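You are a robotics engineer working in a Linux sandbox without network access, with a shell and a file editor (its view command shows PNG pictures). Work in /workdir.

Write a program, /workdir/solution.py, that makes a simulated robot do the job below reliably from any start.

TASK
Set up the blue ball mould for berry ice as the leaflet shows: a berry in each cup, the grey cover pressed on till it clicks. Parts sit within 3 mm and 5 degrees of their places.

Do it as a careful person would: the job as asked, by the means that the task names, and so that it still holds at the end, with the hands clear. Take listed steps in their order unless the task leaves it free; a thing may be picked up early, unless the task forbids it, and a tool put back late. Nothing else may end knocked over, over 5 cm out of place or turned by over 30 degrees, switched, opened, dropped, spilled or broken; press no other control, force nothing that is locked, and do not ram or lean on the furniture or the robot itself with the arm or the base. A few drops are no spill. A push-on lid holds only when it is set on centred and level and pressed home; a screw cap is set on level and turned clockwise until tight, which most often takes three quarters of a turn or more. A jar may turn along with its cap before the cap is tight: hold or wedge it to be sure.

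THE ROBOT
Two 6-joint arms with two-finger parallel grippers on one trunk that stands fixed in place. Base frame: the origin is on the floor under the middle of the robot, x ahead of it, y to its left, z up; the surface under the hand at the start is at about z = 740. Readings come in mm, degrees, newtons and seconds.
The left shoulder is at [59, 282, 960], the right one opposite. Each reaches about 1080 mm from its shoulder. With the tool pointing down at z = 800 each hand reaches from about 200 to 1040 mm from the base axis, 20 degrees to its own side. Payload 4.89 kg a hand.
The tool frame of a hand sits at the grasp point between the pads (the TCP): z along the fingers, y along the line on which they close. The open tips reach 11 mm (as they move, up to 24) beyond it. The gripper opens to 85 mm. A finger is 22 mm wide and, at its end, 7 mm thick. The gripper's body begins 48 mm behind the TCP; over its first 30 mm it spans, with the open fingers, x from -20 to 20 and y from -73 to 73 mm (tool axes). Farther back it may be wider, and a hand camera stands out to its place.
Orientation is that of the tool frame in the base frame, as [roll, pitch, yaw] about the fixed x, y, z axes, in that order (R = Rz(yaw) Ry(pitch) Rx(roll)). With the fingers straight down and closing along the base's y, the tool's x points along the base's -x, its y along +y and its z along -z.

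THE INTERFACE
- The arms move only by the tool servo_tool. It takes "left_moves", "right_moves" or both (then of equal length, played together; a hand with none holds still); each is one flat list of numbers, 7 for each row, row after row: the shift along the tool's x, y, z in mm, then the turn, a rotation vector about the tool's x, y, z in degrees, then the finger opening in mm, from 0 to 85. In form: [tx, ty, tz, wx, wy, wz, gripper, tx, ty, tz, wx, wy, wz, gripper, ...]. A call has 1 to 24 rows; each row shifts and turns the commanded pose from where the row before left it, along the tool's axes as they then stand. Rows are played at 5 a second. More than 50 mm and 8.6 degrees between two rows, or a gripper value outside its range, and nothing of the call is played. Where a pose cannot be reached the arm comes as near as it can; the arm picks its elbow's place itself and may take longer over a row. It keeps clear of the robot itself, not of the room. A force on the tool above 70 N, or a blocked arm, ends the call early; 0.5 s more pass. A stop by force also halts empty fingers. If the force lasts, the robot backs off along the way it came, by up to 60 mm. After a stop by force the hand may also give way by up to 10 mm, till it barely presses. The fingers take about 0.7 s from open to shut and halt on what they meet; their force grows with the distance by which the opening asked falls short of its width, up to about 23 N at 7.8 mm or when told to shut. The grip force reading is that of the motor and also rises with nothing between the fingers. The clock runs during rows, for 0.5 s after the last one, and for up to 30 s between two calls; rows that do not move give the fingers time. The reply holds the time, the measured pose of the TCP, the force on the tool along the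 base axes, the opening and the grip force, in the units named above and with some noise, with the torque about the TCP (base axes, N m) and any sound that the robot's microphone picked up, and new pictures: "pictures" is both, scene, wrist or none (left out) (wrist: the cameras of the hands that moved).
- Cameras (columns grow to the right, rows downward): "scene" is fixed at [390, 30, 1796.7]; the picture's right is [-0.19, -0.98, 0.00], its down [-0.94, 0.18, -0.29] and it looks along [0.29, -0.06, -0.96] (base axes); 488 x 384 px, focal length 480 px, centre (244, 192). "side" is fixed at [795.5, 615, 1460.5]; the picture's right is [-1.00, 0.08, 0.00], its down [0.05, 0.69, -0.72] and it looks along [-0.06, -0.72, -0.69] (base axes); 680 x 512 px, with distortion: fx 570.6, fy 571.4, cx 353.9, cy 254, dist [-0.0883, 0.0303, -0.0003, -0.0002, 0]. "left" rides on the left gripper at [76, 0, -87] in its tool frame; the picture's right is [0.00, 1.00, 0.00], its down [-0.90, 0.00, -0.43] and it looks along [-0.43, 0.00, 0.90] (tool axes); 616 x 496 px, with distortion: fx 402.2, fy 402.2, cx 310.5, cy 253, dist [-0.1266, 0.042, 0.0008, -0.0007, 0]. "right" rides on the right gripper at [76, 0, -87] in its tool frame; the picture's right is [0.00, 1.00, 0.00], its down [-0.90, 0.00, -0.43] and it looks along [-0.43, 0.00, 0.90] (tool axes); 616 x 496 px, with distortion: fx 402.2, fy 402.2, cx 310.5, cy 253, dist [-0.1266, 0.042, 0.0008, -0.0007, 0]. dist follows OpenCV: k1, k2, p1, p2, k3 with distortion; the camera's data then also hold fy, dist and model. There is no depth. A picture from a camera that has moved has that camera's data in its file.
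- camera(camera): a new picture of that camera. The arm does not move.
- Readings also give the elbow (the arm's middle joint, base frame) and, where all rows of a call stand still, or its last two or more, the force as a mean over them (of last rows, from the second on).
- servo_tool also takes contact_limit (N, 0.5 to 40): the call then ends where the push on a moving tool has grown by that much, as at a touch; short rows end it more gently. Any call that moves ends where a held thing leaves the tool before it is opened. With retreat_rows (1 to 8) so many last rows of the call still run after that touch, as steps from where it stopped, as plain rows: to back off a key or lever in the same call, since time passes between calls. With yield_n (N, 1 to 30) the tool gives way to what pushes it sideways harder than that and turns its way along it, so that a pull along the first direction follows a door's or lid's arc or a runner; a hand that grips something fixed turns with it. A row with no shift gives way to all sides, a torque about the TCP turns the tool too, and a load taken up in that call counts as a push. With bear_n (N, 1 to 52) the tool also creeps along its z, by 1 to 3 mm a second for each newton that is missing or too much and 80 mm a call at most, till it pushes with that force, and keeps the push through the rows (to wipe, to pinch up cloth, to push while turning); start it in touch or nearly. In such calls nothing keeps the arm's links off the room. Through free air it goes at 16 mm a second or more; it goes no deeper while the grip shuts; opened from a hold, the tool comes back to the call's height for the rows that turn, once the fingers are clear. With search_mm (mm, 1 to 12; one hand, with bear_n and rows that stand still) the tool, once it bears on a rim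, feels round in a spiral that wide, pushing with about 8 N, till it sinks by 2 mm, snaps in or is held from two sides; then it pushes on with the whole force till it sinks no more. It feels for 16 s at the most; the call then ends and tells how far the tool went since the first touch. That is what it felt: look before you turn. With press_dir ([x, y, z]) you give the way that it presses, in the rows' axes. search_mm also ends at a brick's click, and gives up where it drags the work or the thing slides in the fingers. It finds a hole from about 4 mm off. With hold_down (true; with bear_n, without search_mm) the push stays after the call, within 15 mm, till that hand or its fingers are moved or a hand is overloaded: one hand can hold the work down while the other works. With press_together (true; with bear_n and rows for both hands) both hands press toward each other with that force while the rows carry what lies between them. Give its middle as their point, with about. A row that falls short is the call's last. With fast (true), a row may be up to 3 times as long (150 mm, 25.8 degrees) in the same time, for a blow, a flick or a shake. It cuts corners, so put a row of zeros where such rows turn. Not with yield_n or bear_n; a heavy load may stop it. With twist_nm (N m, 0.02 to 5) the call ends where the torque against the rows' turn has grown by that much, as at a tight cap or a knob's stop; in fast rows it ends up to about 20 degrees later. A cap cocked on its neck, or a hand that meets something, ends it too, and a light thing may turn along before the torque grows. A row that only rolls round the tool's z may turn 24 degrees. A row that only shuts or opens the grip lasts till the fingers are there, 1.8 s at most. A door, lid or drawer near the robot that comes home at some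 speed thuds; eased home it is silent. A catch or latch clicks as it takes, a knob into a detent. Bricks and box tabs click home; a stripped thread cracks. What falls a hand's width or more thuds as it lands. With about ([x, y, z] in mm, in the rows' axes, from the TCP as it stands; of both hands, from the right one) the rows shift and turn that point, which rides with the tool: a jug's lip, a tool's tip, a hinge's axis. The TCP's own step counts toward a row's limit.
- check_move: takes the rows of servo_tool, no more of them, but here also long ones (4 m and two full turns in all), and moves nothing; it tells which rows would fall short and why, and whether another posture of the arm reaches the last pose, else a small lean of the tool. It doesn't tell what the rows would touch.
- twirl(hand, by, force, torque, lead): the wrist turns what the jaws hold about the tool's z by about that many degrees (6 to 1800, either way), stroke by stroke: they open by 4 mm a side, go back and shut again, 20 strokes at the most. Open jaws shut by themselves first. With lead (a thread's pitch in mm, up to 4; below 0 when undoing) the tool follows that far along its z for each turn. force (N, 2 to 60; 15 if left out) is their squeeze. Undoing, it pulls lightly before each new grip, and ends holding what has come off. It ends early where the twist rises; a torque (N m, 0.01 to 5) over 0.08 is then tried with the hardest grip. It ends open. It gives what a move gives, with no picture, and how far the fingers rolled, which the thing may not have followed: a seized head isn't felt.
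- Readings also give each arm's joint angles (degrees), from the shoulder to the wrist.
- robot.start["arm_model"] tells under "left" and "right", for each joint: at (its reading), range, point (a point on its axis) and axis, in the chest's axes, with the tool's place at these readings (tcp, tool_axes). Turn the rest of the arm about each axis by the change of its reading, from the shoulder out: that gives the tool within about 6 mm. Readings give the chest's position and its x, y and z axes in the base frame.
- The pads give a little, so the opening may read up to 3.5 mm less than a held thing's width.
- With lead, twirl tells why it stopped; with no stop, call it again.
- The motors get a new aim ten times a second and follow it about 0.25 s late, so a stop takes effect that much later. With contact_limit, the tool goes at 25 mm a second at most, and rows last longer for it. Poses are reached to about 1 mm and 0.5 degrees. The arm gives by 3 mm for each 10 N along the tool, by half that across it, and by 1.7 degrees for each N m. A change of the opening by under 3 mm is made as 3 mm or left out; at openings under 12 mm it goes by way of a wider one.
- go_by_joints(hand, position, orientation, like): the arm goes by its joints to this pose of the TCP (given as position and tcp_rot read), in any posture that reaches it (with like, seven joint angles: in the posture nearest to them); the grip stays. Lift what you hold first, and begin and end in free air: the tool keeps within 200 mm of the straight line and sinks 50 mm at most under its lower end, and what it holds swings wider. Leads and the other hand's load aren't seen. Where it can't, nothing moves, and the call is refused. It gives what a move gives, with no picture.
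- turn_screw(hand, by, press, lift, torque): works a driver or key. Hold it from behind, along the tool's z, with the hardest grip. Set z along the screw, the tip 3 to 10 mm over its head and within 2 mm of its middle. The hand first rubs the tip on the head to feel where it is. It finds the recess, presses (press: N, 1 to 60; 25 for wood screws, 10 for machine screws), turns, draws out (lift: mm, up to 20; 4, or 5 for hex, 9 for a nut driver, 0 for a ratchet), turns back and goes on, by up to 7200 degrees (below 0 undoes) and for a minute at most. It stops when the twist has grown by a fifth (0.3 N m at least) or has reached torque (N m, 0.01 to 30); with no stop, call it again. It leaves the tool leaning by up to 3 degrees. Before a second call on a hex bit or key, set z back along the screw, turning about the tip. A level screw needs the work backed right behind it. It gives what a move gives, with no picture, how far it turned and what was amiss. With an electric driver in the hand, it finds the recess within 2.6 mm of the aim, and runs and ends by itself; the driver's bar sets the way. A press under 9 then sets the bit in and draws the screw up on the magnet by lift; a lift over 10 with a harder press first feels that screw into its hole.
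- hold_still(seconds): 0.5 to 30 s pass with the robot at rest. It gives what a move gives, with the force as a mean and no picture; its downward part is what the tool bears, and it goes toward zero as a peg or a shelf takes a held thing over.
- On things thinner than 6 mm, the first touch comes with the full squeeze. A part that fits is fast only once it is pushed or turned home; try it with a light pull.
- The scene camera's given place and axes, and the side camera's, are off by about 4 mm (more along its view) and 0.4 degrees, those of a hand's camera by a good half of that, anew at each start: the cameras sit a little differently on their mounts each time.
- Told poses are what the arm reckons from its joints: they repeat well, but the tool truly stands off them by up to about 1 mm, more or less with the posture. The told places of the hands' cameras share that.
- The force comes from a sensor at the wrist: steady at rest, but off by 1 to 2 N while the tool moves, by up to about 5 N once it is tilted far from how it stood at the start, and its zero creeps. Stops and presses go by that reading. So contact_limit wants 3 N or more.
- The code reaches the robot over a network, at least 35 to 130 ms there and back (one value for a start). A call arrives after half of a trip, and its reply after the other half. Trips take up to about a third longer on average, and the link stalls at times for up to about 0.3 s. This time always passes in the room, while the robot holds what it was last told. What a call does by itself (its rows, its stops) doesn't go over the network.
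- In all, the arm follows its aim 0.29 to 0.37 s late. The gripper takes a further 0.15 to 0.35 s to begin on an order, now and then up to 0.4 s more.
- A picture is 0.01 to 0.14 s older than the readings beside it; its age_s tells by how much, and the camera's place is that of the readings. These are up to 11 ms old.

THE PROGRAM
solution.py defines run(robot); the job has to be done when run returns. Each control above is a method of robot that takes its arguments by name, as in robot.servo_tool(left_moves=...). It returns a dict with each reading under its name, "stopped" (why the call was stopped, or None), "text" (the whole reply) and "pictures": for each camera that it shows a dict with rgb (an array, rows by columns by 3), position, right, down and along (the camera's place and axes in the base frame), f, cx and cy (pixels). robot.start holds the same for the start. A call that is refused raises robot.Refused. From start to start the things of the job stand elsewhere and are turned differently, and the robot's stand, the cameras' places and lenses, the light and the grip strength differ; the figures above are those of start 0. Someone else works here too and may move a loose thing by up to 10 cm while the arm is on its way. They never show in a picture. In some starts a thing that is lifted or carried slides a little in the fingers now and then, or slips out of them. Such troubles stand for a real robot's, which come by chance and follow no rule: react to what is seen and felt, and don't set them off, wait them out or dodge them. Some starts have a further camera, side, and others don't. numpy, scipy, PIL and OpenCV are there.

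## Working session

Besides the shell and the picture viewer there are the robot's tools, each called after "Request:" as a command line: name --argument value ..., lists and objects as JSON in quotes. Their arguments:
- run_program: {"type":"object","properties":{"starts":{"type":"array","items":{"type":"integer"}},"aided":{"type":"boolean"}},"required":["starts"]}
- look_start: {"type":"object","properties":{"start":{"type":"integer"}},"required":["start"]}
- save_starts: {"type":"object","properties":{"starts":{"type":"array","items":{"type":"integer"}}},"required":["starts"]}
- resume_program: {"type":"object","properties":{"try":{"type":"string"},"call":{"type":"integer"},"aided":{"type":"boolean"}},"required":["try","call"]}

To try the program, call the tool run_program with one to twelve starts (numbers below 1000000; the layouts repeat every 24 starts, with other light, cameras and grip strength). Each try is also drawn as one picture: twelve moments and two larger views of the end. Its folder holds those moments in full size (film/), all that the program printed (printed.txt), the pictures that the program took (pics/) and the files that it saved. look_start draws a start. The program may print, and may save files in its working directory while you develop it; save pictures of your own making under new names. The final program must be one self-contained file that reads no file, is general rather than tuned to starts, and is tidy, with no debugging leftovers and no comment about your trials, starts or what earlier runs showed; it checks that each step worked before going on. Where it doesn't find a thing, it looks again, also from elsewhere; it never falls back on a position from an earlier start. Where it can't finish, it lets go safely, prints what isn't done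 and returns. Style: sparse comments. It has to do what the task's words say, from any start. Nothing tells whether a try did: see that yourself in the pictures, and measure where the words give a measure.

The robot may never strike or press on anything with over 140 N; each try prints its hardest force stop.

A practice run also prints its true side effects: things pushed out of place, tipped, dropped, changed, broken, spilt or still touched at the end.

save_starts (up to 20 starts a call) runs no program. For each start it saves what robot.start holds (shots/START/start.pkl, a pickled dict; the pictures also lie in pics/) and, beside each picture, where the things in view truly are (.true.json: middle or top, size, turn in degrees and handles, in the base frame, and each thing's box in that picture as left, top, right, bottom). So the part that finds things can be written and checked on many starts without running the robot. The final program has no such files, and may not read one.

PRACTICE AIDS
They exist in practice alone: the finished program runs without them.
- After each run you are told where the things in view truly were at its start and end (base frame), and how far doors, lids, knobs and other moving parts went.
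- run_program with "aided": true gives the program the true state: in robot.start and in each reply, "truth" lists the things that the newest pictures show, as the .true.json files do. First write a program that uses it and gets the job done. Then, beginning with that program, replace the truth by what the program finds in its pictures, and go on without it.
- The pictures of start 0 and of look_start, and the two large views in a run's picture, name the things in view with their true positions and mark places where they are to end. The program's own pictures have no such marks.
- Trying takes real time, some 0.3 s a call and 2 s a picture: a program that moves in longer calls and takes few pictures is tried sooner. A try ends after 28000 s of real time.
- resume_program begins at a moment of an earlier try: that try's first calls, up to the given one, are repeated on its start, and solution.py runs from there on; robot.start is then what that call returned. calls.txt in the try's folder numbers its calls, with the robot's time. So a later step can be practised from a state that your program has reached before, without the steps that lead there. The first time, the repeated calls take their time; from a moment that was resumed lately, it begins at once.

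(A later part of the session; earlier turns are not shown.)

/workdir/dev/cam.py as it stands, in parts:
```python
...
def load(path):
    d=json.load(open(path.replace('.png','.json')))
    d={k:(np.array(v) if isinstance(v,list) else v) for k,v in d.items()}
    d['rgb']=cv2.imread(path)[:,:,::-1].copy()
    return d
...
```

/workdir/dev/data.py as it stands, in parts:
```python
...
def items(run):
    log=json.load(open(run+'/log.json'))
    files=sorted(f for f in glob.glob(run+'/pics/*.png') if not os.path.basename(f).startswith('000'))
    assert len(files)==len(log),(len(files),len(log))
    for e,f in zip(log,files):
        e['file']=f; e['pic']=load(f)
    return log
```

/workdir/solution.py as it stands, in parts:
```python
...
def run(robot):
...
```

```bash
cd /workdir && ls -la . dev && cat dev/base.py dev/const.py
```

```text
.:
total 40
drwxr-xr-x  8 agent agent 4096 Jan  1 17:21 .
drwxr-xr-x 22 root  root  4096 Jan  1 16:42 ..
drwxr-xr-x  2 agent agent 4096 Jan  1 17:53 dev
drwxr-xr-x  2 agent agent 4096 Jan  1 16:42 pics
drwxr-xr-x 13 agent agent 4096 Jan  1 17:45 runs
drwxr-xr-x 26 agent agent 4096 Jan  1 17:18 shots
-rw-r--r--  1 agent agent 7452 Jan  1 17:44 solution.py
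drwxr-xr-x  3 agent agent 4096 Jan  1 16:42 start0
drwxr-xr-x  2 agent agent 4096 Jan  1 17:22 v

dev:
total 104
drwxr-xr-x 2 agent agent  4096 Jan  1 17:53 .
drwxr-xr-x 8 agent agent  4096 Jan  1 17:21 ..
-rw-r--r-- 1 agent agent  5581 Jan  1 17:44 base.py
-rw-r--r-- 1 agent agent  1595 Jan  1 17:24 cam.py
-rw-r--r-- 1 agent agent   292 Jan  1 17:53 const.py
-rw-r--r-- 1 agent agent 15803 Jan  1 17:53 core.py
-rw-r--r-- 1 agent agent   411 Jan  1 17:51 data.py
-rw-r--r-- 1 agent agent  2375 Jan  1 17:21 lib0.py
-rw-r--r-- 1 agent agent    75 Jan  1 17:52 mk.sh
-rw-r--r-- 1 agent agent   688 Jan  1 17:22 mont.py
-rw-r--r-- 1 agent agent   835 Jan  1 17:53 mounts.json
-rw-r--r-- 1 agent agent  1062 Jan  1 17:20 sheet.py
-rw-r--r-- 1 agent agent   634 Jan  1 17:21 sheet2.py
-rw-r--r-- 1 agent agent   296 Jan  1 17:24 t1.py
-rw-r--r-- 1 agent agent  2181 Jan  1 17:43 t2.py
-rw-r--r-- 1 agent agent  1612 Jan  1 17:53 t3.py
-rw-r--r-- 1 agent agent   578 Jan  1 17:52 t4.py
-rw-r--r-- 1 agent agent  1328 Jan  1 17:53 t5.py
-rw-r--r-- 1 agent agent  8488 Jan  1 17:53 vis.py
-rw-r--r-- 1 agent agent  1442 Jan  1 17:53 vis2.py
"""Puts a berry into each cup of the ball mould, as its leaflet shows, and clicks the cover on."""
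import cv2
import numpy as np
from scipy.optimize import least_squares, minimize
from scipy.spatial.transform import Rotation

UP = np.array([0.0, 0.0, 1.0])
TOOL_DOWN = np.diag([-1.0, 1.0, -1.0])


class Failed(Exception):
    """A step that can't be finished."""


def turn(degrees):
    return Rotation.from_rotvec([0, 0, degrees], degrees=True).as_matrix()


def heading(degrees):
    return turn(degrees)[:, 0]


def wrap(degrees, period=360.0):
    return (degrees + period / 2) % period - period / 2


def at_height(point, z):
    return np.array([point[0], point[1], z], float)


def apart(a, b):
    return float(np.hypot(a[0] - b[0], a[1] - b[1]))


def attitude(yaw, lean=0.0, toward=0.0):
    """Tool axes: fingers down, camera behind as seen along yaw, the tips leant toward a heading."""
    return Rotation.from_rotvec(lean * heading(toward - 90), degrees=True).as_matrix() @ turn(yaw) @ TOOL_DOWN


def split_attitude(axes):
    """Yaw, and the lean as a level rotation vector, in degrees."""
    normal = np.cross(-UP, axes[:, 2])
    size = np.linalg.norm(normal)
    lean = normal / max(size, 1e-9) * np.degrees(np.arctan2(size, -axes[2, 2]))
    upright = Rotation.from_rotvec(-lean, degrees=True).as_matrix() @ axes
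    return np.degrees(np.arctan2(-upright[1, 0], -upright[0, 0])), lean


def tip_reach(opening):
    """How far the fingertips stand beyond the TCP."""
    return 11 + 0.93 * (np.sqrt(57.15 ** 2 - (opening / 2 - 5) ** 2) - 43.1)


class Arm:
    def __init__(self, robot, side):
        self.robot, self.side = robot, side
        self.reply = robot.start
        self.opening = 85.0
        self.mount = np.zeros(6)
        model = robot.start["arm_model"][side]
        points, axes = np.array(model["point"]), np.array(model["axis"])
        flat = points - np.outer(points @ axes[1], axes[1])
        wrist = points[6] + axes[6] * ((points[5] - points[6]) @ axes[6])
        self.root = points[0] + robot.start["chest position"]
        self.span = np.linalg.norm(flat[3] - flat[1]) + np.linalg.norm(flat[4] - flat[3])
        self.link = np.linalg.norm(wrist - points[5])
        self.tool = np.linalg.norm(wrist - model["tcp"])
        self.offset = (wrist - points[0]) @ axes[1]
        self.home = np.array([430.0, np.sign(self.root[1]) * 500, 1000.0])

    def read(self, name):
        return np.array(self.reply[f"{self.side}_{name}"], float)

    @property
    def position(self):
        return self.read("position")

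    @property
    def axes(self):
        return Rotation.from_euler("xyz", self.read("tcp_rot"), degrees=True).as_matrix()

    @property
    def width(self):
        return float(self.read("grip_width"))

    def outward(self, point):
        d = point[:2] - self.root[:2]
        return np.degrees(np.arctan2(d[1], d[0]) - np.arcsin(self.offset / np.linalg.norm(d)))

    def reaches(self, position, axes):
        wrist = position - self.tool * axes[:, 2]
        across = heading(self.outward(wrist) + 90)
        forward = np.cross(axes[:, 2], across)
        arm = wrist - self.link * forward / np.linalg.norm(forward) - self.root - self.offset * across
        return np.linalg.norm(arm) < self.span - 9

    def rows(self, waypoints, step):
        """Rows from the present pose through (position, axes) waypoints; yaw never goes round the back."""
        position, axes, rows = self.position, self.axes, []
        for goal, goal_axes in waypoints:
            (yaw0, lean0), (yaw1, lean1) = split_attitude(axes), split_attitude(goal_axes)
            swing = np.hypot(yaw1 - yaw0, np.linalg.norm(lean1 - lean0))
            count = max(1, int(np.ceil(max(np.linalg.norm(goal - position) / step, swing / 7.5))))
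            shift = (goal - position) / count
            for part in np.arange(1, count + 1) / count:
                lean = Rotation.from_rotvec(lean0 + part * (lean1 - lean0), degrees=True).as_matrix()
                after = lean @ turn(yaw0 + part * (yaw1 - yaw0)) @ TOOL_DOWN
                spin = Rotation.from_matrix(axes.T @ after).as_rotvec(degrees=True)
                rows.append([*(axes.T @ shift), *spin, self.opening])
                axes = after
            position = goal
        return rows

    def still(self, count):
        return [[0.0] * 6 + [self.opening]] * count

    def play(self, rows, **options):
        """Returns why the arm stopped early, if it did."""
        for first in range(0, len(rows), 24):
            moves = [float(value) for row in rows[first:first + 24] for value in row]
            self.reply = self.robot.servo_tool(**{f"{self.side}_moves": moves}, **options)
            if self.reply["stopped"]:
                return self.reply["stopped"]
        return None

    def go(self, position, axes=None, step=45.0, within=3.0, **options):
        axes = self.axes if axes is None else axes
        for _ in range(3):
            stopped = self.play(self.rows([(position, axes)], step), **options)
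            if stopped or np.linalg.norm(self.position - position) <= within:
                break
        return stopped

    def aim(self, point, back, swing=0.0):
        """The most upright reachable pose that points the fingers at a point from some way back."""
        outward = self.outward(point)
        for lean in range(0, 46, 3):
            axes = attitude(outward + swing, lean, outward)
            if self.reaches(point - back * axes[:, 2], axes):
                return point - back * axes[:, 2], axes
        return None

TABLE = 740.0
BOARD = TABLE + 8
MOULD_TOP = TABLE + 25
WORK_AREA = (480.0, 1110.0)
BERRY_RADIUS = 11.0
MOULD_HALF = (84.5, 59.0)
CUP_RADIUS = 22.0
CUPS = np.array([(x, y, 0.0) for y in (26.65, -26.65) for x in (-53.3, 0, 53.3)])
MOUNT_SPREAD = np.array([0.004, 0.004, 0.004, 1.5, 1.5, 4.0])
```

```bash
cd /workdir && cat dev/vis.py dev/vis2.py
```

```text
class View:
    """A picture with its camera; mount corrects a hand camera's told axes (radians) and place (mm)."""

    def __init__(self, picture, mount=np.zeros(6), hand=None):
        self.picture = picture
        left, _, right = np.linalg.svd([picture["right"], picture["down"], picture["along"]])
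        self.axes = Rotation.from_rotvec(mount[:3]).as_matrix() @ left @ right
        self.place = picture["position"] + mount[3:] @ self.axes
        self.lens = np.array([[picture["f"], 0, picture["cx"]],
                              [0, picture.get("fy", picture["f"]), picture["cy"]], [0, 0, 1]], float)
        self.dist = np.array(picture.get("dist", np.zeros(5)), float)
        self.rgb = np.asarray(picture["rgb"], np.float32)
        self.white = np.percentile(self.rgb[::8, ::8].max(-1), 85)
        self.free = np.ones(self.rgb.shape[:2], np.uint8)
        if hand is not None:
            self.hide_fingers(*hand)

    def hide_fingers(self, position, axes, width):
        tip, inner = tip_reach(width), width / 2
        pad = [(12, inner - 2, tip + 1), (12, inner + 9, tip + 1), (12, inner - 2, tip - 42), (12, inner + 19, tip - 25)]
        link = [(16, inner, tip - 38), (16, inner + 23, tip - 33), (16, inner / 2, -60), (16, inner + 42, -48)]
        for part in (pad, link):
            for side in (1, -1):
                corners = np.array([(sign * x, side * y, z) for x, y, z in part for sign in (1, -1)])
                pixels = self.project(position + corners @ axes.T)
                cv2.fillConvexPoly(self.free, cv2.convexHull(pixels.astype(np.int32)), 0)

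    def project(self, points):
        q = (points - self.place) @ self.axes.T
        x, y = np.moveaxis(q[..., :2] / np.maximum(q[..., 2:], 1e-3), -1, 0)
        k1, k2, p1, p2, k3 = self.dist
        r = np.minimum(x * x + y * y, 2.0)
        gain = 1 + r * (k1 + r * (k2 + r * k3))
        bent = np.stack([x * gain + 2 * p1 * x * y + p2 * (r + 2 * x * x),
                         y * gain + p1 * (r + 2 * y * y) + 2 * p2 * x * y], -1)
        return np.clip(bent * np.diag(self.lens)[:2] + self.lens[:2, 2], -5000, 5000)

    def slide(self, point, z):
        """The point on the same line of sight at another height."""
        return self.place + (point - self.place) * (z - self.place[2]) / (point[..., 2:] - self.place[2])

    def sample(self, points, image=None):
        """Values of the picture at a 2-D array of points, and which of the points it shows."""
        pixels = self.project(points).astype(np.float32)
        values = cv2.remap(self.rgb if image is None else image, pixels, None, cv2.INTER_LINEAR,
                           borderMode=cv2.BORDER_REPLICATE)
        return values, cv2.remap(self.free, pixels, None, cv2.INTER_NEAREST) > 0


class Plan:
    """A view redrawn on a level square grid."""

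    def __init__(self, view, centre, half, cell):
        self.cell = cell
        steps = np.arange(-half, half + cell / 2, cell)
        self.points = centre + np.stack([*np.meshgrid(steps, steps), np.zeros((len(steps),) * 2)], -1)
        self.rgb, self.seen = view.sample(self.points)
        self.seen &= (self.points[..., 0] > WORK_AREA[0]) & (self.points[..., 0] < WORK_AREA[1])

    def around(self, half):
        steps = np.arange(-int(half / self.cell), int(half / self.cell) + 1) * self.cell
        return np.meshgrid(steps, steps)


def correlate(image, kernel):
    return cv2.filter2D(image.astype(np.float32), -1, kernel.astype(np.float32), borderType=cv2.BORDER_CONSTANT)


def tints(rgb):
    """Redness and blueness as log ratios to green."""
    logs = np.log(np.maximum(rgb, 0) + 6)
    return logs[..., 0] - logs[..., 1], logs[..., 2] - logs[..., 1]


def is_blue(rgb):
    red, blue = tints(rgb)
    return (blue - red > 0.55) & (blue > 0.1)


def circle(count):
    angles = np.arange(count) * 2 * np.pi / count
    return np.stack([np.cos(angles), np.sin(angles), 0 * angles], -1)


class Pose:
    """The middle of the cups' rims or of the funnels' tops, and the heading of the long side."""

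    def __init__(self, middle, yaw):
        self.middle, self.yaw = np.array(middle, float), yaw

    def at(self, local):
        return self.middle + np.asarray(local, float) @ turn(self.yaw).T

    def local(self, points):
        return (points - self.middle) @ turn(self.yaw)

    def differs(self, other):
        """The largest shift of a cup between the two poses, the half turn aside."""
        turned = np.radians(abs(wrap(self.yaw - other.yaw, 180)))
        return apart(self.middle, other.middle) + turned * np.linalg.norm(CUPS[0])


def outline_size(x, y):
    """1 on the outline of the mould's top, less inside."""
    return ((np.abs(x) / MOULD_HALF[0]) ** 5 + (np.abs(y) / MOULD_HALF[1]) ** 5) ** 0.2


def spot_mould(view, near, half):
    plan = Plan(view, at_height(near, MOULD_TOP), half, 2.5)
    blue = is_blue(plan.rgb) & plan.seen
    if blue.sum() * plan.cell ** 2 < 4000:
        return None
    top = blue & (plan.rgb[..., 2] > 0.68 * np.percentile(plan.rgb[..., 2][blue], 80))
    x, y = plan.around(110)
    best = (0.0, None)
    for yaw in range(0, 180, 4):
        local = np.stack([x, y, 0 * x], -1) @ turn(yaw)
        size = outline_size(local[..., 0], local[..., 1])
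        cups = np.linalg.norm(local[..., None, :] - CUPS, axis=-1).min(-1) < CUP_RADIUS
        face, border = (size < 1) & ~cups, (size > 1) & (size < 1.2)
        score = (correlate(top, face / face.sum() - cups / cups.sum() - border / border.sum() / 2)
                 + correlate(blue, cups / cups.sum() - border / border.sum()) / 2)
        peak = np.unravel_index(score.argmax(), score.shape)
        if score[peak] > best[0]:
            best = (score[peak], Pose(plan.points[peak], yaw))
    return best[1] if best[0] > 0.45 else None


def rim_points(view, pose, play):
    """Where the cups' dark insides end, near their expected rims, and the cup of each such point."""
    radii = CUP_RADIUS + np.arange(-play - 1, play + 1.01, 0.25)
    rays = np.tile(circle(36), (len(CUPS), 1))
    cup = np.repeat(np.arange(len(CUPS)), 36)
    rgb, seen = view.sample(pose.at(CUPS[cup, None] + rays[:, None] * radii[:, None]))
    level = cv2.GaussianBlur(rgb[..., 2], (9, 1), 1.5)
    rise = (level[:, 8:] - level[:, :-8]) * is_blue(rgb)[:, 8:]
    rows, peak = np.arange(len(rise)), rise.argmax(1)
    good = seen.all(1) & (rise[rows, peak] > 0.12 * level[rows, peak + 8] + 3)
    near_peak = np.abs(np.arange(rise.shape[1]) - peak[:, None]) < 6
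    weight = np.maximum(rise - 0.6 * rise[rows, peak, None], 0) * near_peak
    radius = (weight * radii[4:-4]).sum(1) / (weight.sum(1) + 1e-9)
    return pose.at(CUPS[cup] + rays * radius[:, None])[good], cup[good]


def fit_mould(view, pose, height_play=0.2):
    """The pose that fits the cups' rims near a guess, or None where too little of them agrees."""
    for play in (6, 3, 2):
        points, cup = rim_points(view, pose, play)
        if len(points) < 60:
            return None

        def misses(p):
            rims = np.linalg.norm(view.slide(points, p[2]) - Pose(p[:3], p[3]).at(CUPS[cup]), axis=1) - CUP_RADIUS
            return np.append(rims, 0.2 * (p[2] - MOULD_TOP) / height_play)

        fit = least_squares(misses, [*pose.middle, pose.yaw], loss="soft_l1", f_scale=play / 8)
        pose = Pose(fit.x[:3], fit.x[3])
    agrees = np.abs(fit.fun[:-1]) < 1.0
    cups_seen = (np.bincount(cup[agrees], minlength=len(CUPS)) >= 14).sum()
    return pose if agrees.mean() > 0.7 and cups_seen >= 3 and abs(pose.middle[2] - MOULD_TOP) < 14 else None


def solve_mount(views, marks, shape, z):
    """The camera's mount error, and the largest miss, from where several views put the marks of one level shape."""
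    pixels = np.array([view.project(mark) for view, mark in zip(views, marks)])
    middle, side = marks[0].mean(axis=0), marks[0][-1] - marks[0][0]
    yaw = np.degrees(np.arctan2(side[1], side[0]) - np.arctan2(*(shape[-1] - shape[0])[1::-1]))
    scales = np.array([np.linalg.norm(middle - view.place) / view.lens[0, 0] for view in views])

    def misses(p):
        points = Pose([p[6], p[7], z], yaw + p[8]).at(shape)
        seen = np.array([View(view.picture, p[:6]).project(points) for view in views])
        return np.append((seen - pixels) * scales[:, None, None], [*(0.3 * p[:6] / MOUNT_SPREAD), 0.01 * p[8]])

    fit = least_squares(misses, [0, 0, 0, 0, 0, 0, *middle[:2], 0], x_scale="jac")
    return fit.x[:6], np.abs(fit.fun[:-7]).max()


def berry_colours(view, rgb):
    red, blue = tints(rgb)
    return {"raspberry": (red > 0.6) & (rgb[..., 0] > 0.17 * view.white) & (blue > -0.15),
            "blackberry": (rgb.max(-1) < 0.36 * view.white) & (red > -0.08) & (red < 0.65) & (blue > -0.08),
            "gooseberry": (blue < -0.4 - np.maximum(4 * red, 0)) & (rgb[..., 1] > 0.2 * view.white)}


def spot_berries(view, near, half):
    """Round patches of a berry's colour and size as (kind, point on its line of sight), the clearest first."""
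    plan = Plan(view, at_height(near, BOARD + 7), half, max(0.7, half / 350))
    distance = np.hypot(*plan.around(20))
    core, halo = distance < 8.5, (distance > 15) & (distance < 20)
    found = []
    for kind, mask in berry_colours(view, cv2.GaussianBlur(plan.rgb, None, 1 / plan.cell)).items():
        mask &= plan.seen
        score = correlate(mask, core / core.sum() - 1.5 * halo / halo.sum())
        while score.max() > 0.55:
            best, middle = score.max(), plan.points[np.unravel_index(score.argmax(), score.shape)]
            for _ in range(3):
                patch = mask & (np.linalg.norm(plan.points - middle, axis=-1) < 14)
                middle = plan.points[patch].mean(axis=0)
            score[np.linalg.norm(plan.points - middle, axis=-1) < 18] = 0
            found.append((best, kind, middle))
    return [(kind, middle, best) for best, kind, middle in sorted(found, key=lambda item: -item[0])]
```

```bash
cd /workdir && cat dev/cam.py dev/data.py dev/t3.py dev/t2.py dev/t5.py dev/mont.py dev/mk.sh; cat solution.py | tail -120
```

```text
import numpy as np, cv2, json
def load(path):
    d=json.load(open(path.replace('.png','.json')))
    d={k:(np.array(v) if isinstance(v,list) else v) for k,v in d.items()}
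    d['rgb']=cv2.imread(path)[:,:,::-1].copy()
    return d
def axes(p):
    M=np.array([p['right'],p['down'],p['along']],float); u,_,v=np.linalg.svd(M); return u@v
def project(p,P):
    q=(np.asarray(P,float)-p['position'])@axes(p).T
    x,y=q[...,0]/q[...,2],q[...,1]/q[...,2]
    k1,k2,p1,p2,k3=p.get('dist',np.zeros(5))
    r=x*x+y*y; g=1+r*(k1+r*(k2+r*k3))
    return np.stack([p['f']*(x*g+2*p1*x*y+p2*(r+2*x*x))+p['cx'],p.get('fy',p['f'])*(y*g+p1*(r+2*y*y)+2*p2*x*y)+p['cy']],-1)
def plan(p,c,z,yaw=0,size=(220,170),res=0.25):
    w,h=int(size[0]/res),int(size[1]/res)
    u,v=np.meshgrid((np.arange(w)-w/2)*res,-(np.arange(h)-h/2)*res)
    a=np.radians(yaw)
    P=np.stack([c[0]+u*np.cos(a)-v*np.sin(a),c[1]+u*np.sin(a)+v*np.cos(a),np.full_like(u,z)],-1)
    m=project(p,P).astype(np.float32)
    return cv2.remap(p['rgb'],m[...,0],m[...,1],cv2.INTER_CUBIC)
def grid(im,res=0.25,step=10):
    im=im.copy(); h,w=im.shape[:2]; o=im.copy()
    for k in range(-20,21):
        cv2.line(o,(int(w/2+k*step/res),0),(int(w/2+k*step/res),h),(255,255,0) if k else (255,0,0),1)
        cv2.line(o,(0,int(h/2+k*step/res)),(w,int(h/2+k*step/res)),(255,255,0) if k else (255,0,0),1)
    return cv2.addWeighted(im,0.7,o,0.3,0)
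def save(path,ims,cols):
    ims=list(ims)
    while len(ims)%cols: ims.append(np.zeros_like(ims[0]))
    cv2.imwrite(path,np.vstack([np.hstack(ims[i:i+cols]) for i in range(0,len(ims),cols)])[:,:,::-1])
import json, glob, os, numpy as np, sys
sys.path.insert(0,'/workdir/dev')
from cam import load, save, plan, grid
def items(run):
    log=json.load(open(run+'/log.json'))
    files=sorted(f for f in glob.glob(run+'/pics/*.png') if not os.path.basename(f).startswith('000'))
    assert len(files)==len(log),(len(files),len(log))
    for e,f in zip(log,files):
        e['file']=f; e['pic']=load(f)
    return log
from data import *
from core import *
import time
np.set_printoptions(precision=2,suppress=True,linewidth=200)
def mkview(e,mount=np.zeros(6)):
    hand=None
    if 'pos' in e: hand=(np.array(e['pos']),Rotation.from_euler('xyz',e['rot'],degrees=True).as_matrix(),e['width'])
    return View(e['pic'],mount,hand)
def tget(e,k): return [t for t in e['truth'] if k in t['name']]
if __name__=='__main__':
  mounts={}
  for s in (2,3,6,8,16,22):
    L=items(f'runs/008_start{s}'); m=tget(L[0],'mould')[0]
    t=time.time(); p=spot_mould(mkview(L[0]),[800,-150],480); print(s,m['centre'],m['yaw'],'scene',p.middle,wrap(p.yaw-m['yaw'],180),time.time()-t)
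    vs,ms=[],[]
    es=[e for e in L if e['tag'].startswith('mould')]
    for e in es:
        v=mkview(e); q=spot_mould(v,p.middle,220); f=fit_mould(v,q,20)
        f.yaw=p.yaw+wrap(f.yaw-p.yaw,180)
        if 0: print('   ',q.middle[:2]-m['centre'][:2],wrap(q.yaw-m['yaw'],180),f.middle-at_height(m['centre'],765),round(wrap(f.yaw-m['yaw'],180),2))
        vs.append(v); ms.append(v.slide(f.at(CUPS),765))
    mount,err=solve_mount(vs,ms,CUPS,765); print('  mount',np.degrees(mount[:3]),mount[3:],err); mounts[s]=list(mount)
    for e in es:
        v=mkview(e,mount); f=fit_mould(v,f,20); pts,cup=rim_points(v,f,2)
        print('   ->',f.middle-at_height(m['centre'],765),round(wrap(f.yaw-m['yaw'],180),2),'r',np.median(np.linalg.norm(pts-f.at(CUPS[cup]),axis=1)),len(pts))
  json.dump(mounts,open('dev/mounts.json','w'))
  ims=[]
  for e in [L[3],L[-1]]:
    v=mkview(e); im=e['pic']['rgb'].copy(); im[v.free==0,0]=150; ims.append(im)
  save('v/a.png',ims,2)
from cam import *
import pickle, glob
np.set_printoptions(precision=2,suppress=True,linewidth=200)
def things(i):
    th={}
    for f in glob.glob(f'shots/{i}/pics/*.true.json'):
        for t in json.load(open(f))['things']: th[(t['name'],tuple(t['centre']))]=t
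    return list(th.values())
def ch(c): c=np.array(c,float)+2; return np.array([np.log(c[0]/c[1]),np.log(c[2]/c[1]),c.mean()])
if __name__=='__main__':
  S={}
  for i in range(24):
    s=pickle.load(open(f'shots/{i}/start.pkl','rb')); th=things(i)
    wb=[t for t in th if 'white' in t['name']]; m=[t for t in th if 'mould' in t['name']][0]
    bs=[t for t in th if 'frozen' in t['name']]
    out=[]
    for b in bs:
        c=np.array(b['centre']); gap=None
        if wb:
            a=np.radians(wb[0]['yaw']); d=c[:2]-wb[0]['centre'][:2]; q=np.abs([d@[np.cos(a),np.sin(a)],d@[-np.sin(a),np.cos(a)]])-[120,110]
            gap=np.linalg.norm(np.maximum(q,0)) if q.max()>0 else q.max()
        near=min(np.linalg.norm(c-o['centre']) for o in bs if o is not b)
        out.append(f"{b['name'][7]}{int(c[2])} R{np.hypot(c[0]-60,c[1]+420):.0f} L{np.hypot(c[0]-60,c[1]-420):.0f} g{gap if gap is None else round(gap)} n{near:.0f}")
    print(i,' | '.join(out))
    for cam,p in s['pictures'].items():
        H,W=p['rgb'].shape[:2]
        def col(P):
            uv=project(p,P).round().astype(int); uv=uv[(uv[:,0]>=0)&(uv[:,0]<W)&(uv[:,1]>=0)&(uv[:,1]<H)]
            return ch(np.median(p['rgb'][uv[:,1],uv[:,0]],0)) if len(uv)>0.6*len(P) else None
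        g=np.random.default_rng(0).uniform(-1,1,(200,3))*[1,1,0]
        wood=col(np.array([560,m['centre'][1]+100,740])+g*[50,100,0])
        if wood is None or wood[2]<70: continue
        S.setdefault('wood',[]).append(wood)
        vis=json.load(open(f'shots/{i}/pics/000_{cam}.true.json'))['things']
        for t in vis:
            r=5 if 'frozen' in t['name'] else 80 if 'board' in t['name'] else 50
            c=col(np.array(t['centre'])+g*r)
            if c is not None: S.setdefault(t['name'],[]).append([*(c[:2]),*(c[:2]-wood[:2]),c[2]/wood[2]])
  for k,v in S.items():
    v=np.array(v); print(k,len(v)); print(np.percentile(v,[2,10,50,90,98],axis=0).T)
from t3 import *
from t2 import things
import pickle
tot=miss=false=0; sc=[]
for i in range(24):
    s=pickle.load(open(f'shots/{i}/start.pkl','rb')); th=[t for t in things(i) if 'frozen' in t['name']]
    for cam,p in s['pictures'].items():
        hand=None
        if cam in('left','right'): hand=(np.array(s[cam+'_position']),Rotation.from_euler('xyz',s[cam+'_tcp_rot'],degrees=True).as_matrix(),85)
        v=View(p,hand=hand); t0=time.time(); F=spot_berries(v,[800,-150],520); dt=time.time()-t0
        vis=[t for t in json.load(open(f'shots/{i}/pics/000_{cam}.true.json'))['things'] if 'frozen' in t['name']]
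        used=set()
        for t in th:
            c=np.array(t['centre']); m=[j for j,f in enumerate(F) if f[0] in t['name'] and apart(v.slide(f[1],c[2]),c)<19]
            used|=set(m)
            if m: sc.append((cam,F[m[0]][2]))
            if any(u['centre']==t['centre'] for u in vis) and v.sample((c+circle(12)*11)[None])[1].all():
                tot+=1
                if not m: miss+=1; print('miss',i,cam,t['name'],c,v.project(c))
        for j,f in enumerate(F):
            if j not in used: false+=1; print('false',i,cam,f[0],f[1],round(f[2],2),v.project(f[1]))
print(tot,miss,false,dt)
for cam in ('scene','side','left','right'): print(cam,np.percentile([b for a,b in sc if a==cam],[0,5,25,50]))
import sys, numpy as np, cv2
out, cols, scale, flip = sys.argv[1], int(sys.argv[2]), float(sys.argv[3]), int(sys.argv[4])
ims=[]
for f in sys.argv[5:]:
    im=cv2.imread(f)
    if flip: im=im[::-1,::-1].copy()
    im=cv2.resize(im,None,fx=scale,fy=scale,interpolation=cv2.INTER_CUBIC if scale>1 else cv2.INTER_AREA)
    cv2.putText(im,'/'.join(f.split('/')[-3::2]),(4,16),0,0.5,(0,0,255),1)
    ims.append(im)
h=max(i.shape[0] for i in ims); w=max(i.shape[1] for i in ims)
ims=[cv2.copyMakeBorder(i,0,h-i.shape[0],0,w-i.shape[1],0) for i in ims]
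while len(ims)%cols: ims.append(np.zeros_like(ims[0]))
cv2.imwrite(out,np.vstack([np.hstack(ims[i:i+cols]) for i in range(0,len(ims),cols)]))
cd /workdir/dev; cat base.py const.py vis.py vis2.py 2>/dev/null > core.py
        self.link = np.linalg.norm(wrist - points[5])
        self.tool = np.linalg.norm(wrist - model["tcp"])
        self.offset = (wrist - points[0]) @ axes[1]
        self.home = np.array([430.0, np.sign(self.root[1]) * 500, 1000.0])

    def read(self, name):
        return np.array(self.reply[f"{self.side}_{name}"], float)

    @property
    def position(self):
        return self.read("position")

    @property
    def axes(self):
        return Rotation.from_euler("xyz", self.read("tcp_rot"), degrees=True).as_matrix()

    @property
    def width(self):
        return float(self.read("grip_width"))

    def outward(self, point):
        d = point[:2] - self.root[:2]
        return np.degrees(np.arctan2(d[1], d[0]) - np.arcsin(self.offset / np.linalg.norm(d)))

    def reaches(self, position, axes):
        wrist = position - self.tool * axes[:, 2]
        across = heading(self.outward(wrist) + 90)
        forward = np.cross(axes[:, 2], across)
        arm = wrist - self.link * forward / np.linalg.norm(forward) - self.root - self.offset * across
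        return np.linalg.norm(arm) < self.span - 9

    def rows(self, waypoints, step):
        """Rows from the present pose through (position, axes) waypoints; yaw never goes round the back."""
        position, axes, rows = self.position, self.axes, []
        for goal, goal_axes in waypoints:
            (yaw0, lean0), (yaw1, lean1) = split_attitude(axes), split_attitude(goal_axes)
            swing = np.hypot(yaw1 - yaw0, np.linalg.norm(lean1 - lean0))
            count = max(1, int(np.ceil(max(np.linalg.norm(goal - position) / step, swing / 7.5))))
            shift = (goal - position) / count
            for part in np.arange(1, count + 1) / count:
                lean = Rotation.from_rotvec(lean0 + part * (lean1 - lean0), degrees=True).as_matrix()
                after = lean @ turn(yaw0 + part * (yaw1 - yaw0)) @ TOOL_DOWN
                spin = Rotation.from_matrix(axes.T @ after).as_rotvec(degrees=True)
                rows.append([*(axes.T @ shift), *spin, self.opening])
                axes = after
            position = goal
        return rows

    def still(self, count):
        return [[0.0] * 6 + [self.opening]] * count

    def play(self, rows, **options):
        """Returns why the arm stopped early, if it did."""
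        for first in range(0, len(rows), 24):
            moves = [float(value) for row in rows[first:first + 24] for value in row]
            self.reply = self.robot.servo_tool(**{f"{self.side}_moves": moves}, **options)
            if self.reply["stopped"]:
                return self.reply["stopped"]
        return None

    def go(self, position, axes=None, step=45.0, within=3.0, **options):
        axes = self.axes if axes is None else axes
        for _ in range(3):
            stopped = self.play(self.rows([(position, axes)], step), **options)
            if stopped or np.linalg.norm(self.position - position) <= within:
                break
        return stopped

    def aim(self, point, back, swing=0.0):
        """The most upright reachable pose that points the fingers at a point from some way back."""
        outward = self.outward(point)
        for lean in range(0, 46, 3):
            axes = attitude(outward + swing, lean, outward)
            if self.reaches(point - back * axes[:, 2], axes):
                return point - back * axes[:, 2], axes
        return None

import json
def run(robot):
    L, R = Arm(robot, 'left'), Arm(robot, 'right')
    print(R.root, R.span, R.link, R.tool, R.offset, L.offset)
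    truth = {}
    log = []
    def snap(a, tag):
        a.play(a.still(1), pictures='wrist')
        log.append(dict(tag=tag, side=a.side, pos=list(a.position), rot=list(a.read('tcp_rot')), width=a.width, truth=a.reply['truth'], cam=list(a.reply['pictures'][a.side]['position'])))
    L.go(L.home, attitude(0)); R.go(R.home, attitude(0))
    r = robot.camera(camera='scene')
    T = r['truth']
    log.append(dict(tag='scene', truth=T))
    get = lambda k: [t for t in T if k in t['name']]
    m = get('mould')[0]; c = get('dome')[0]
    M = at_height(m['centre'], 765); C = at_height(c['centre'], 787)
    def view(a, P, back, swing, tag):
        p, ax = a.aim(P, back, swing)
        st = a.go(p, ax)
        print(tag, p.round(1), a.position, a.read('tcp_rot'), a.read('joint angles'), st)
        snap(a, tag)
    view(R, C, 200, 0, 'cover_high')
    y = wrap(c['yaw'] - R.outward(C), 180)
    view(R, C + 45 * heading(R.outward(C) + y), 100, y, 'cover_over')
    view(R, C, 70, y, 'cover_hover')
    view(R, C, 100, y - np.sign(y) * 90, 'cover_cross')
    view(R, M, 170, 0, 'mould_high')
    for s in (-70, 70, 0):
        view(R, M, 100, s, 'mould')
    bs = get('frozen')
    R.opening = 36
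    for b in bs:
        B = np.array(b['centre'])
        if apart(B, R.root) < 985 and (B[2] < 755 or 'black' in b['name']):
            view(R, B, 170, 0, 'berry_high'); view(R, B, 80, 0, 'berry')
            R.go(R.position + [0, 0, 20])
    R.go(R.home, attitude(0))
    b = max(bs, key=lambda b: apart(np.array(b['centre']), R.root)); B = np.array(b['centre'])
    view(L, B, 170, 0, 'berry_high')
    L.opening = 36
    for s in (-60, 60, 0):
        view(L, B, 90, s, 'berry')
    json.dump(log, open('log.json', 'w'))
```

View /workdir/start0/pics/000_scene.png

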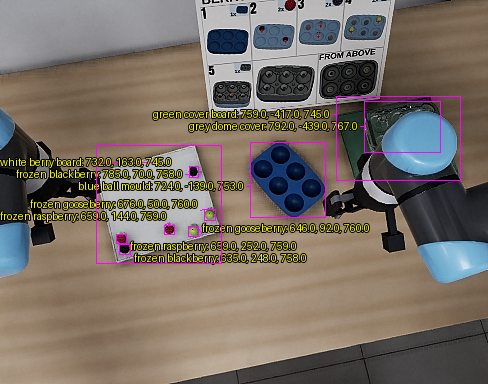

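```bash
cd /workdir && ls runs runs/008_start2/pics && python3 - <<'E'
import json
for s in (2,3,6,8,16,22):
    L=json.load(open(f'runs/008_start{s}/log.json'))
    print(s,[e['tag'] for e in L])
E
python3 dev/mont.py v/a.png 3 1 0 runs/008_start{2,3,6,8,16,22}/pics/*_scene.png >/dev/null; ls runs/008_start2/pics/*scene*
```

```text
runs:
003_start1
004_start1
005_start1
006_start1
007_start1
008_start16
008_start2
008_start22
008_start3
008_start6
008_start8

runs/008_start2/pics:
000_left.json
000_left.png
000_right.json
000_right.png
000_scene.json
000_scene.png
000_side.json
000_side.png
003_scene.json
003_scene.png
005_right.json
005_right.png
008_right.json
008_right.png
010_right.json
010_right.png
013_right.json
013_right.png
015_right.json
015_right.png
018_right.json
018_right.png
021_right.json
021_right.png
023_right.json
023_right.png
026_right.json
026_right.png
028_right.json
028_right.png
032_right.json
032_right.png
034_right.json
034_right.png
038_right.json
038_right.png
040_right.json
040_right.png
047_left.json
047_left.png
049_left.json
049_left.png
052_left.json
052_left.png
054_left.json
054_left.png
2 ['scene', 'cover_high', 'cover_over', 'cover_hover', 'cover_cross', 'mould_high', 'mould', 'mould', 'mould', 'berry_high', 'berry', 'berry_high', 'berry', 'berry_high', 'berry', 'berry_high', 'berry', 'berry', 'berry']
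3 ['scene', 'cover_high', 'cover_over', 'cover_hover', 'cover_cross', 'mould_high', 'mould', 'mould', 'mould', 'berry_high', 'berry', 'berry_high', 'berry', 'berry_high', 'berry', 'berry', 'berry']
6 ['scene', 'cover_high', 'cover_over', 'cover_hover', 'cover_cross', 'mould_high', 'mould', 'mould', 'mould', 'berry_high', 'berry', 'berry_high', 'berry', 'berry_high', 'berry', 'berry', 'berry']
8 ['scene', 'cover_high', 'cover_over', 'cover_hover', 'cover_cross', 'mould_high', 'mould', 'mould', 'mould', 'berry_high', 'berry', 'berry_high', 'berry', 'berry', 'berry']
16 ['scene', 'cover_high', 'cover_over', 'cover_hover', 'cover_cross', 'mould_high', 'mould', 'mould', 'mould', 'berry_high', 'berry', 'berry_high', 'berry', 'berry_high', 'berry', 'berry', 'berry']
22 ['scene', 'cover_high', 'cover_over', 'cover_hover', 'cover_cross', 'mould_high', 'mould', 'mould', 'mould', 'berry_high', 'berry', 'berry_high', 'berry', 'berry_high', 'berry', 'berry', 'berry']
runs/008_start2/pics/000_scene.json
runs/008_start2/pics/000_scene.png
runs/008_start2/pics/003_scene.json
runs/008_start2/pics/003_scene.png
```

```bash
cd /workdir && python3 dev/mont.py v/a.png 3 1.2 0 runs/008_start{2,3,6,8,16,22}/pics/003_scene.png; python3 - <<'E'
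import sys; sys.path.insert(0,'dev')
from data import *
import subprocess
fs=[]
for s in (2,6,16):
    L=items(f'runs/008_start{s}')
    fs+=[e['file'] for e in L if e['tag'].startswith('cover')]
subprocess.run(['python3','dev/mont.py','v/b.png','4','0.75','1']+fs)
E
```

```text
(no output)
```

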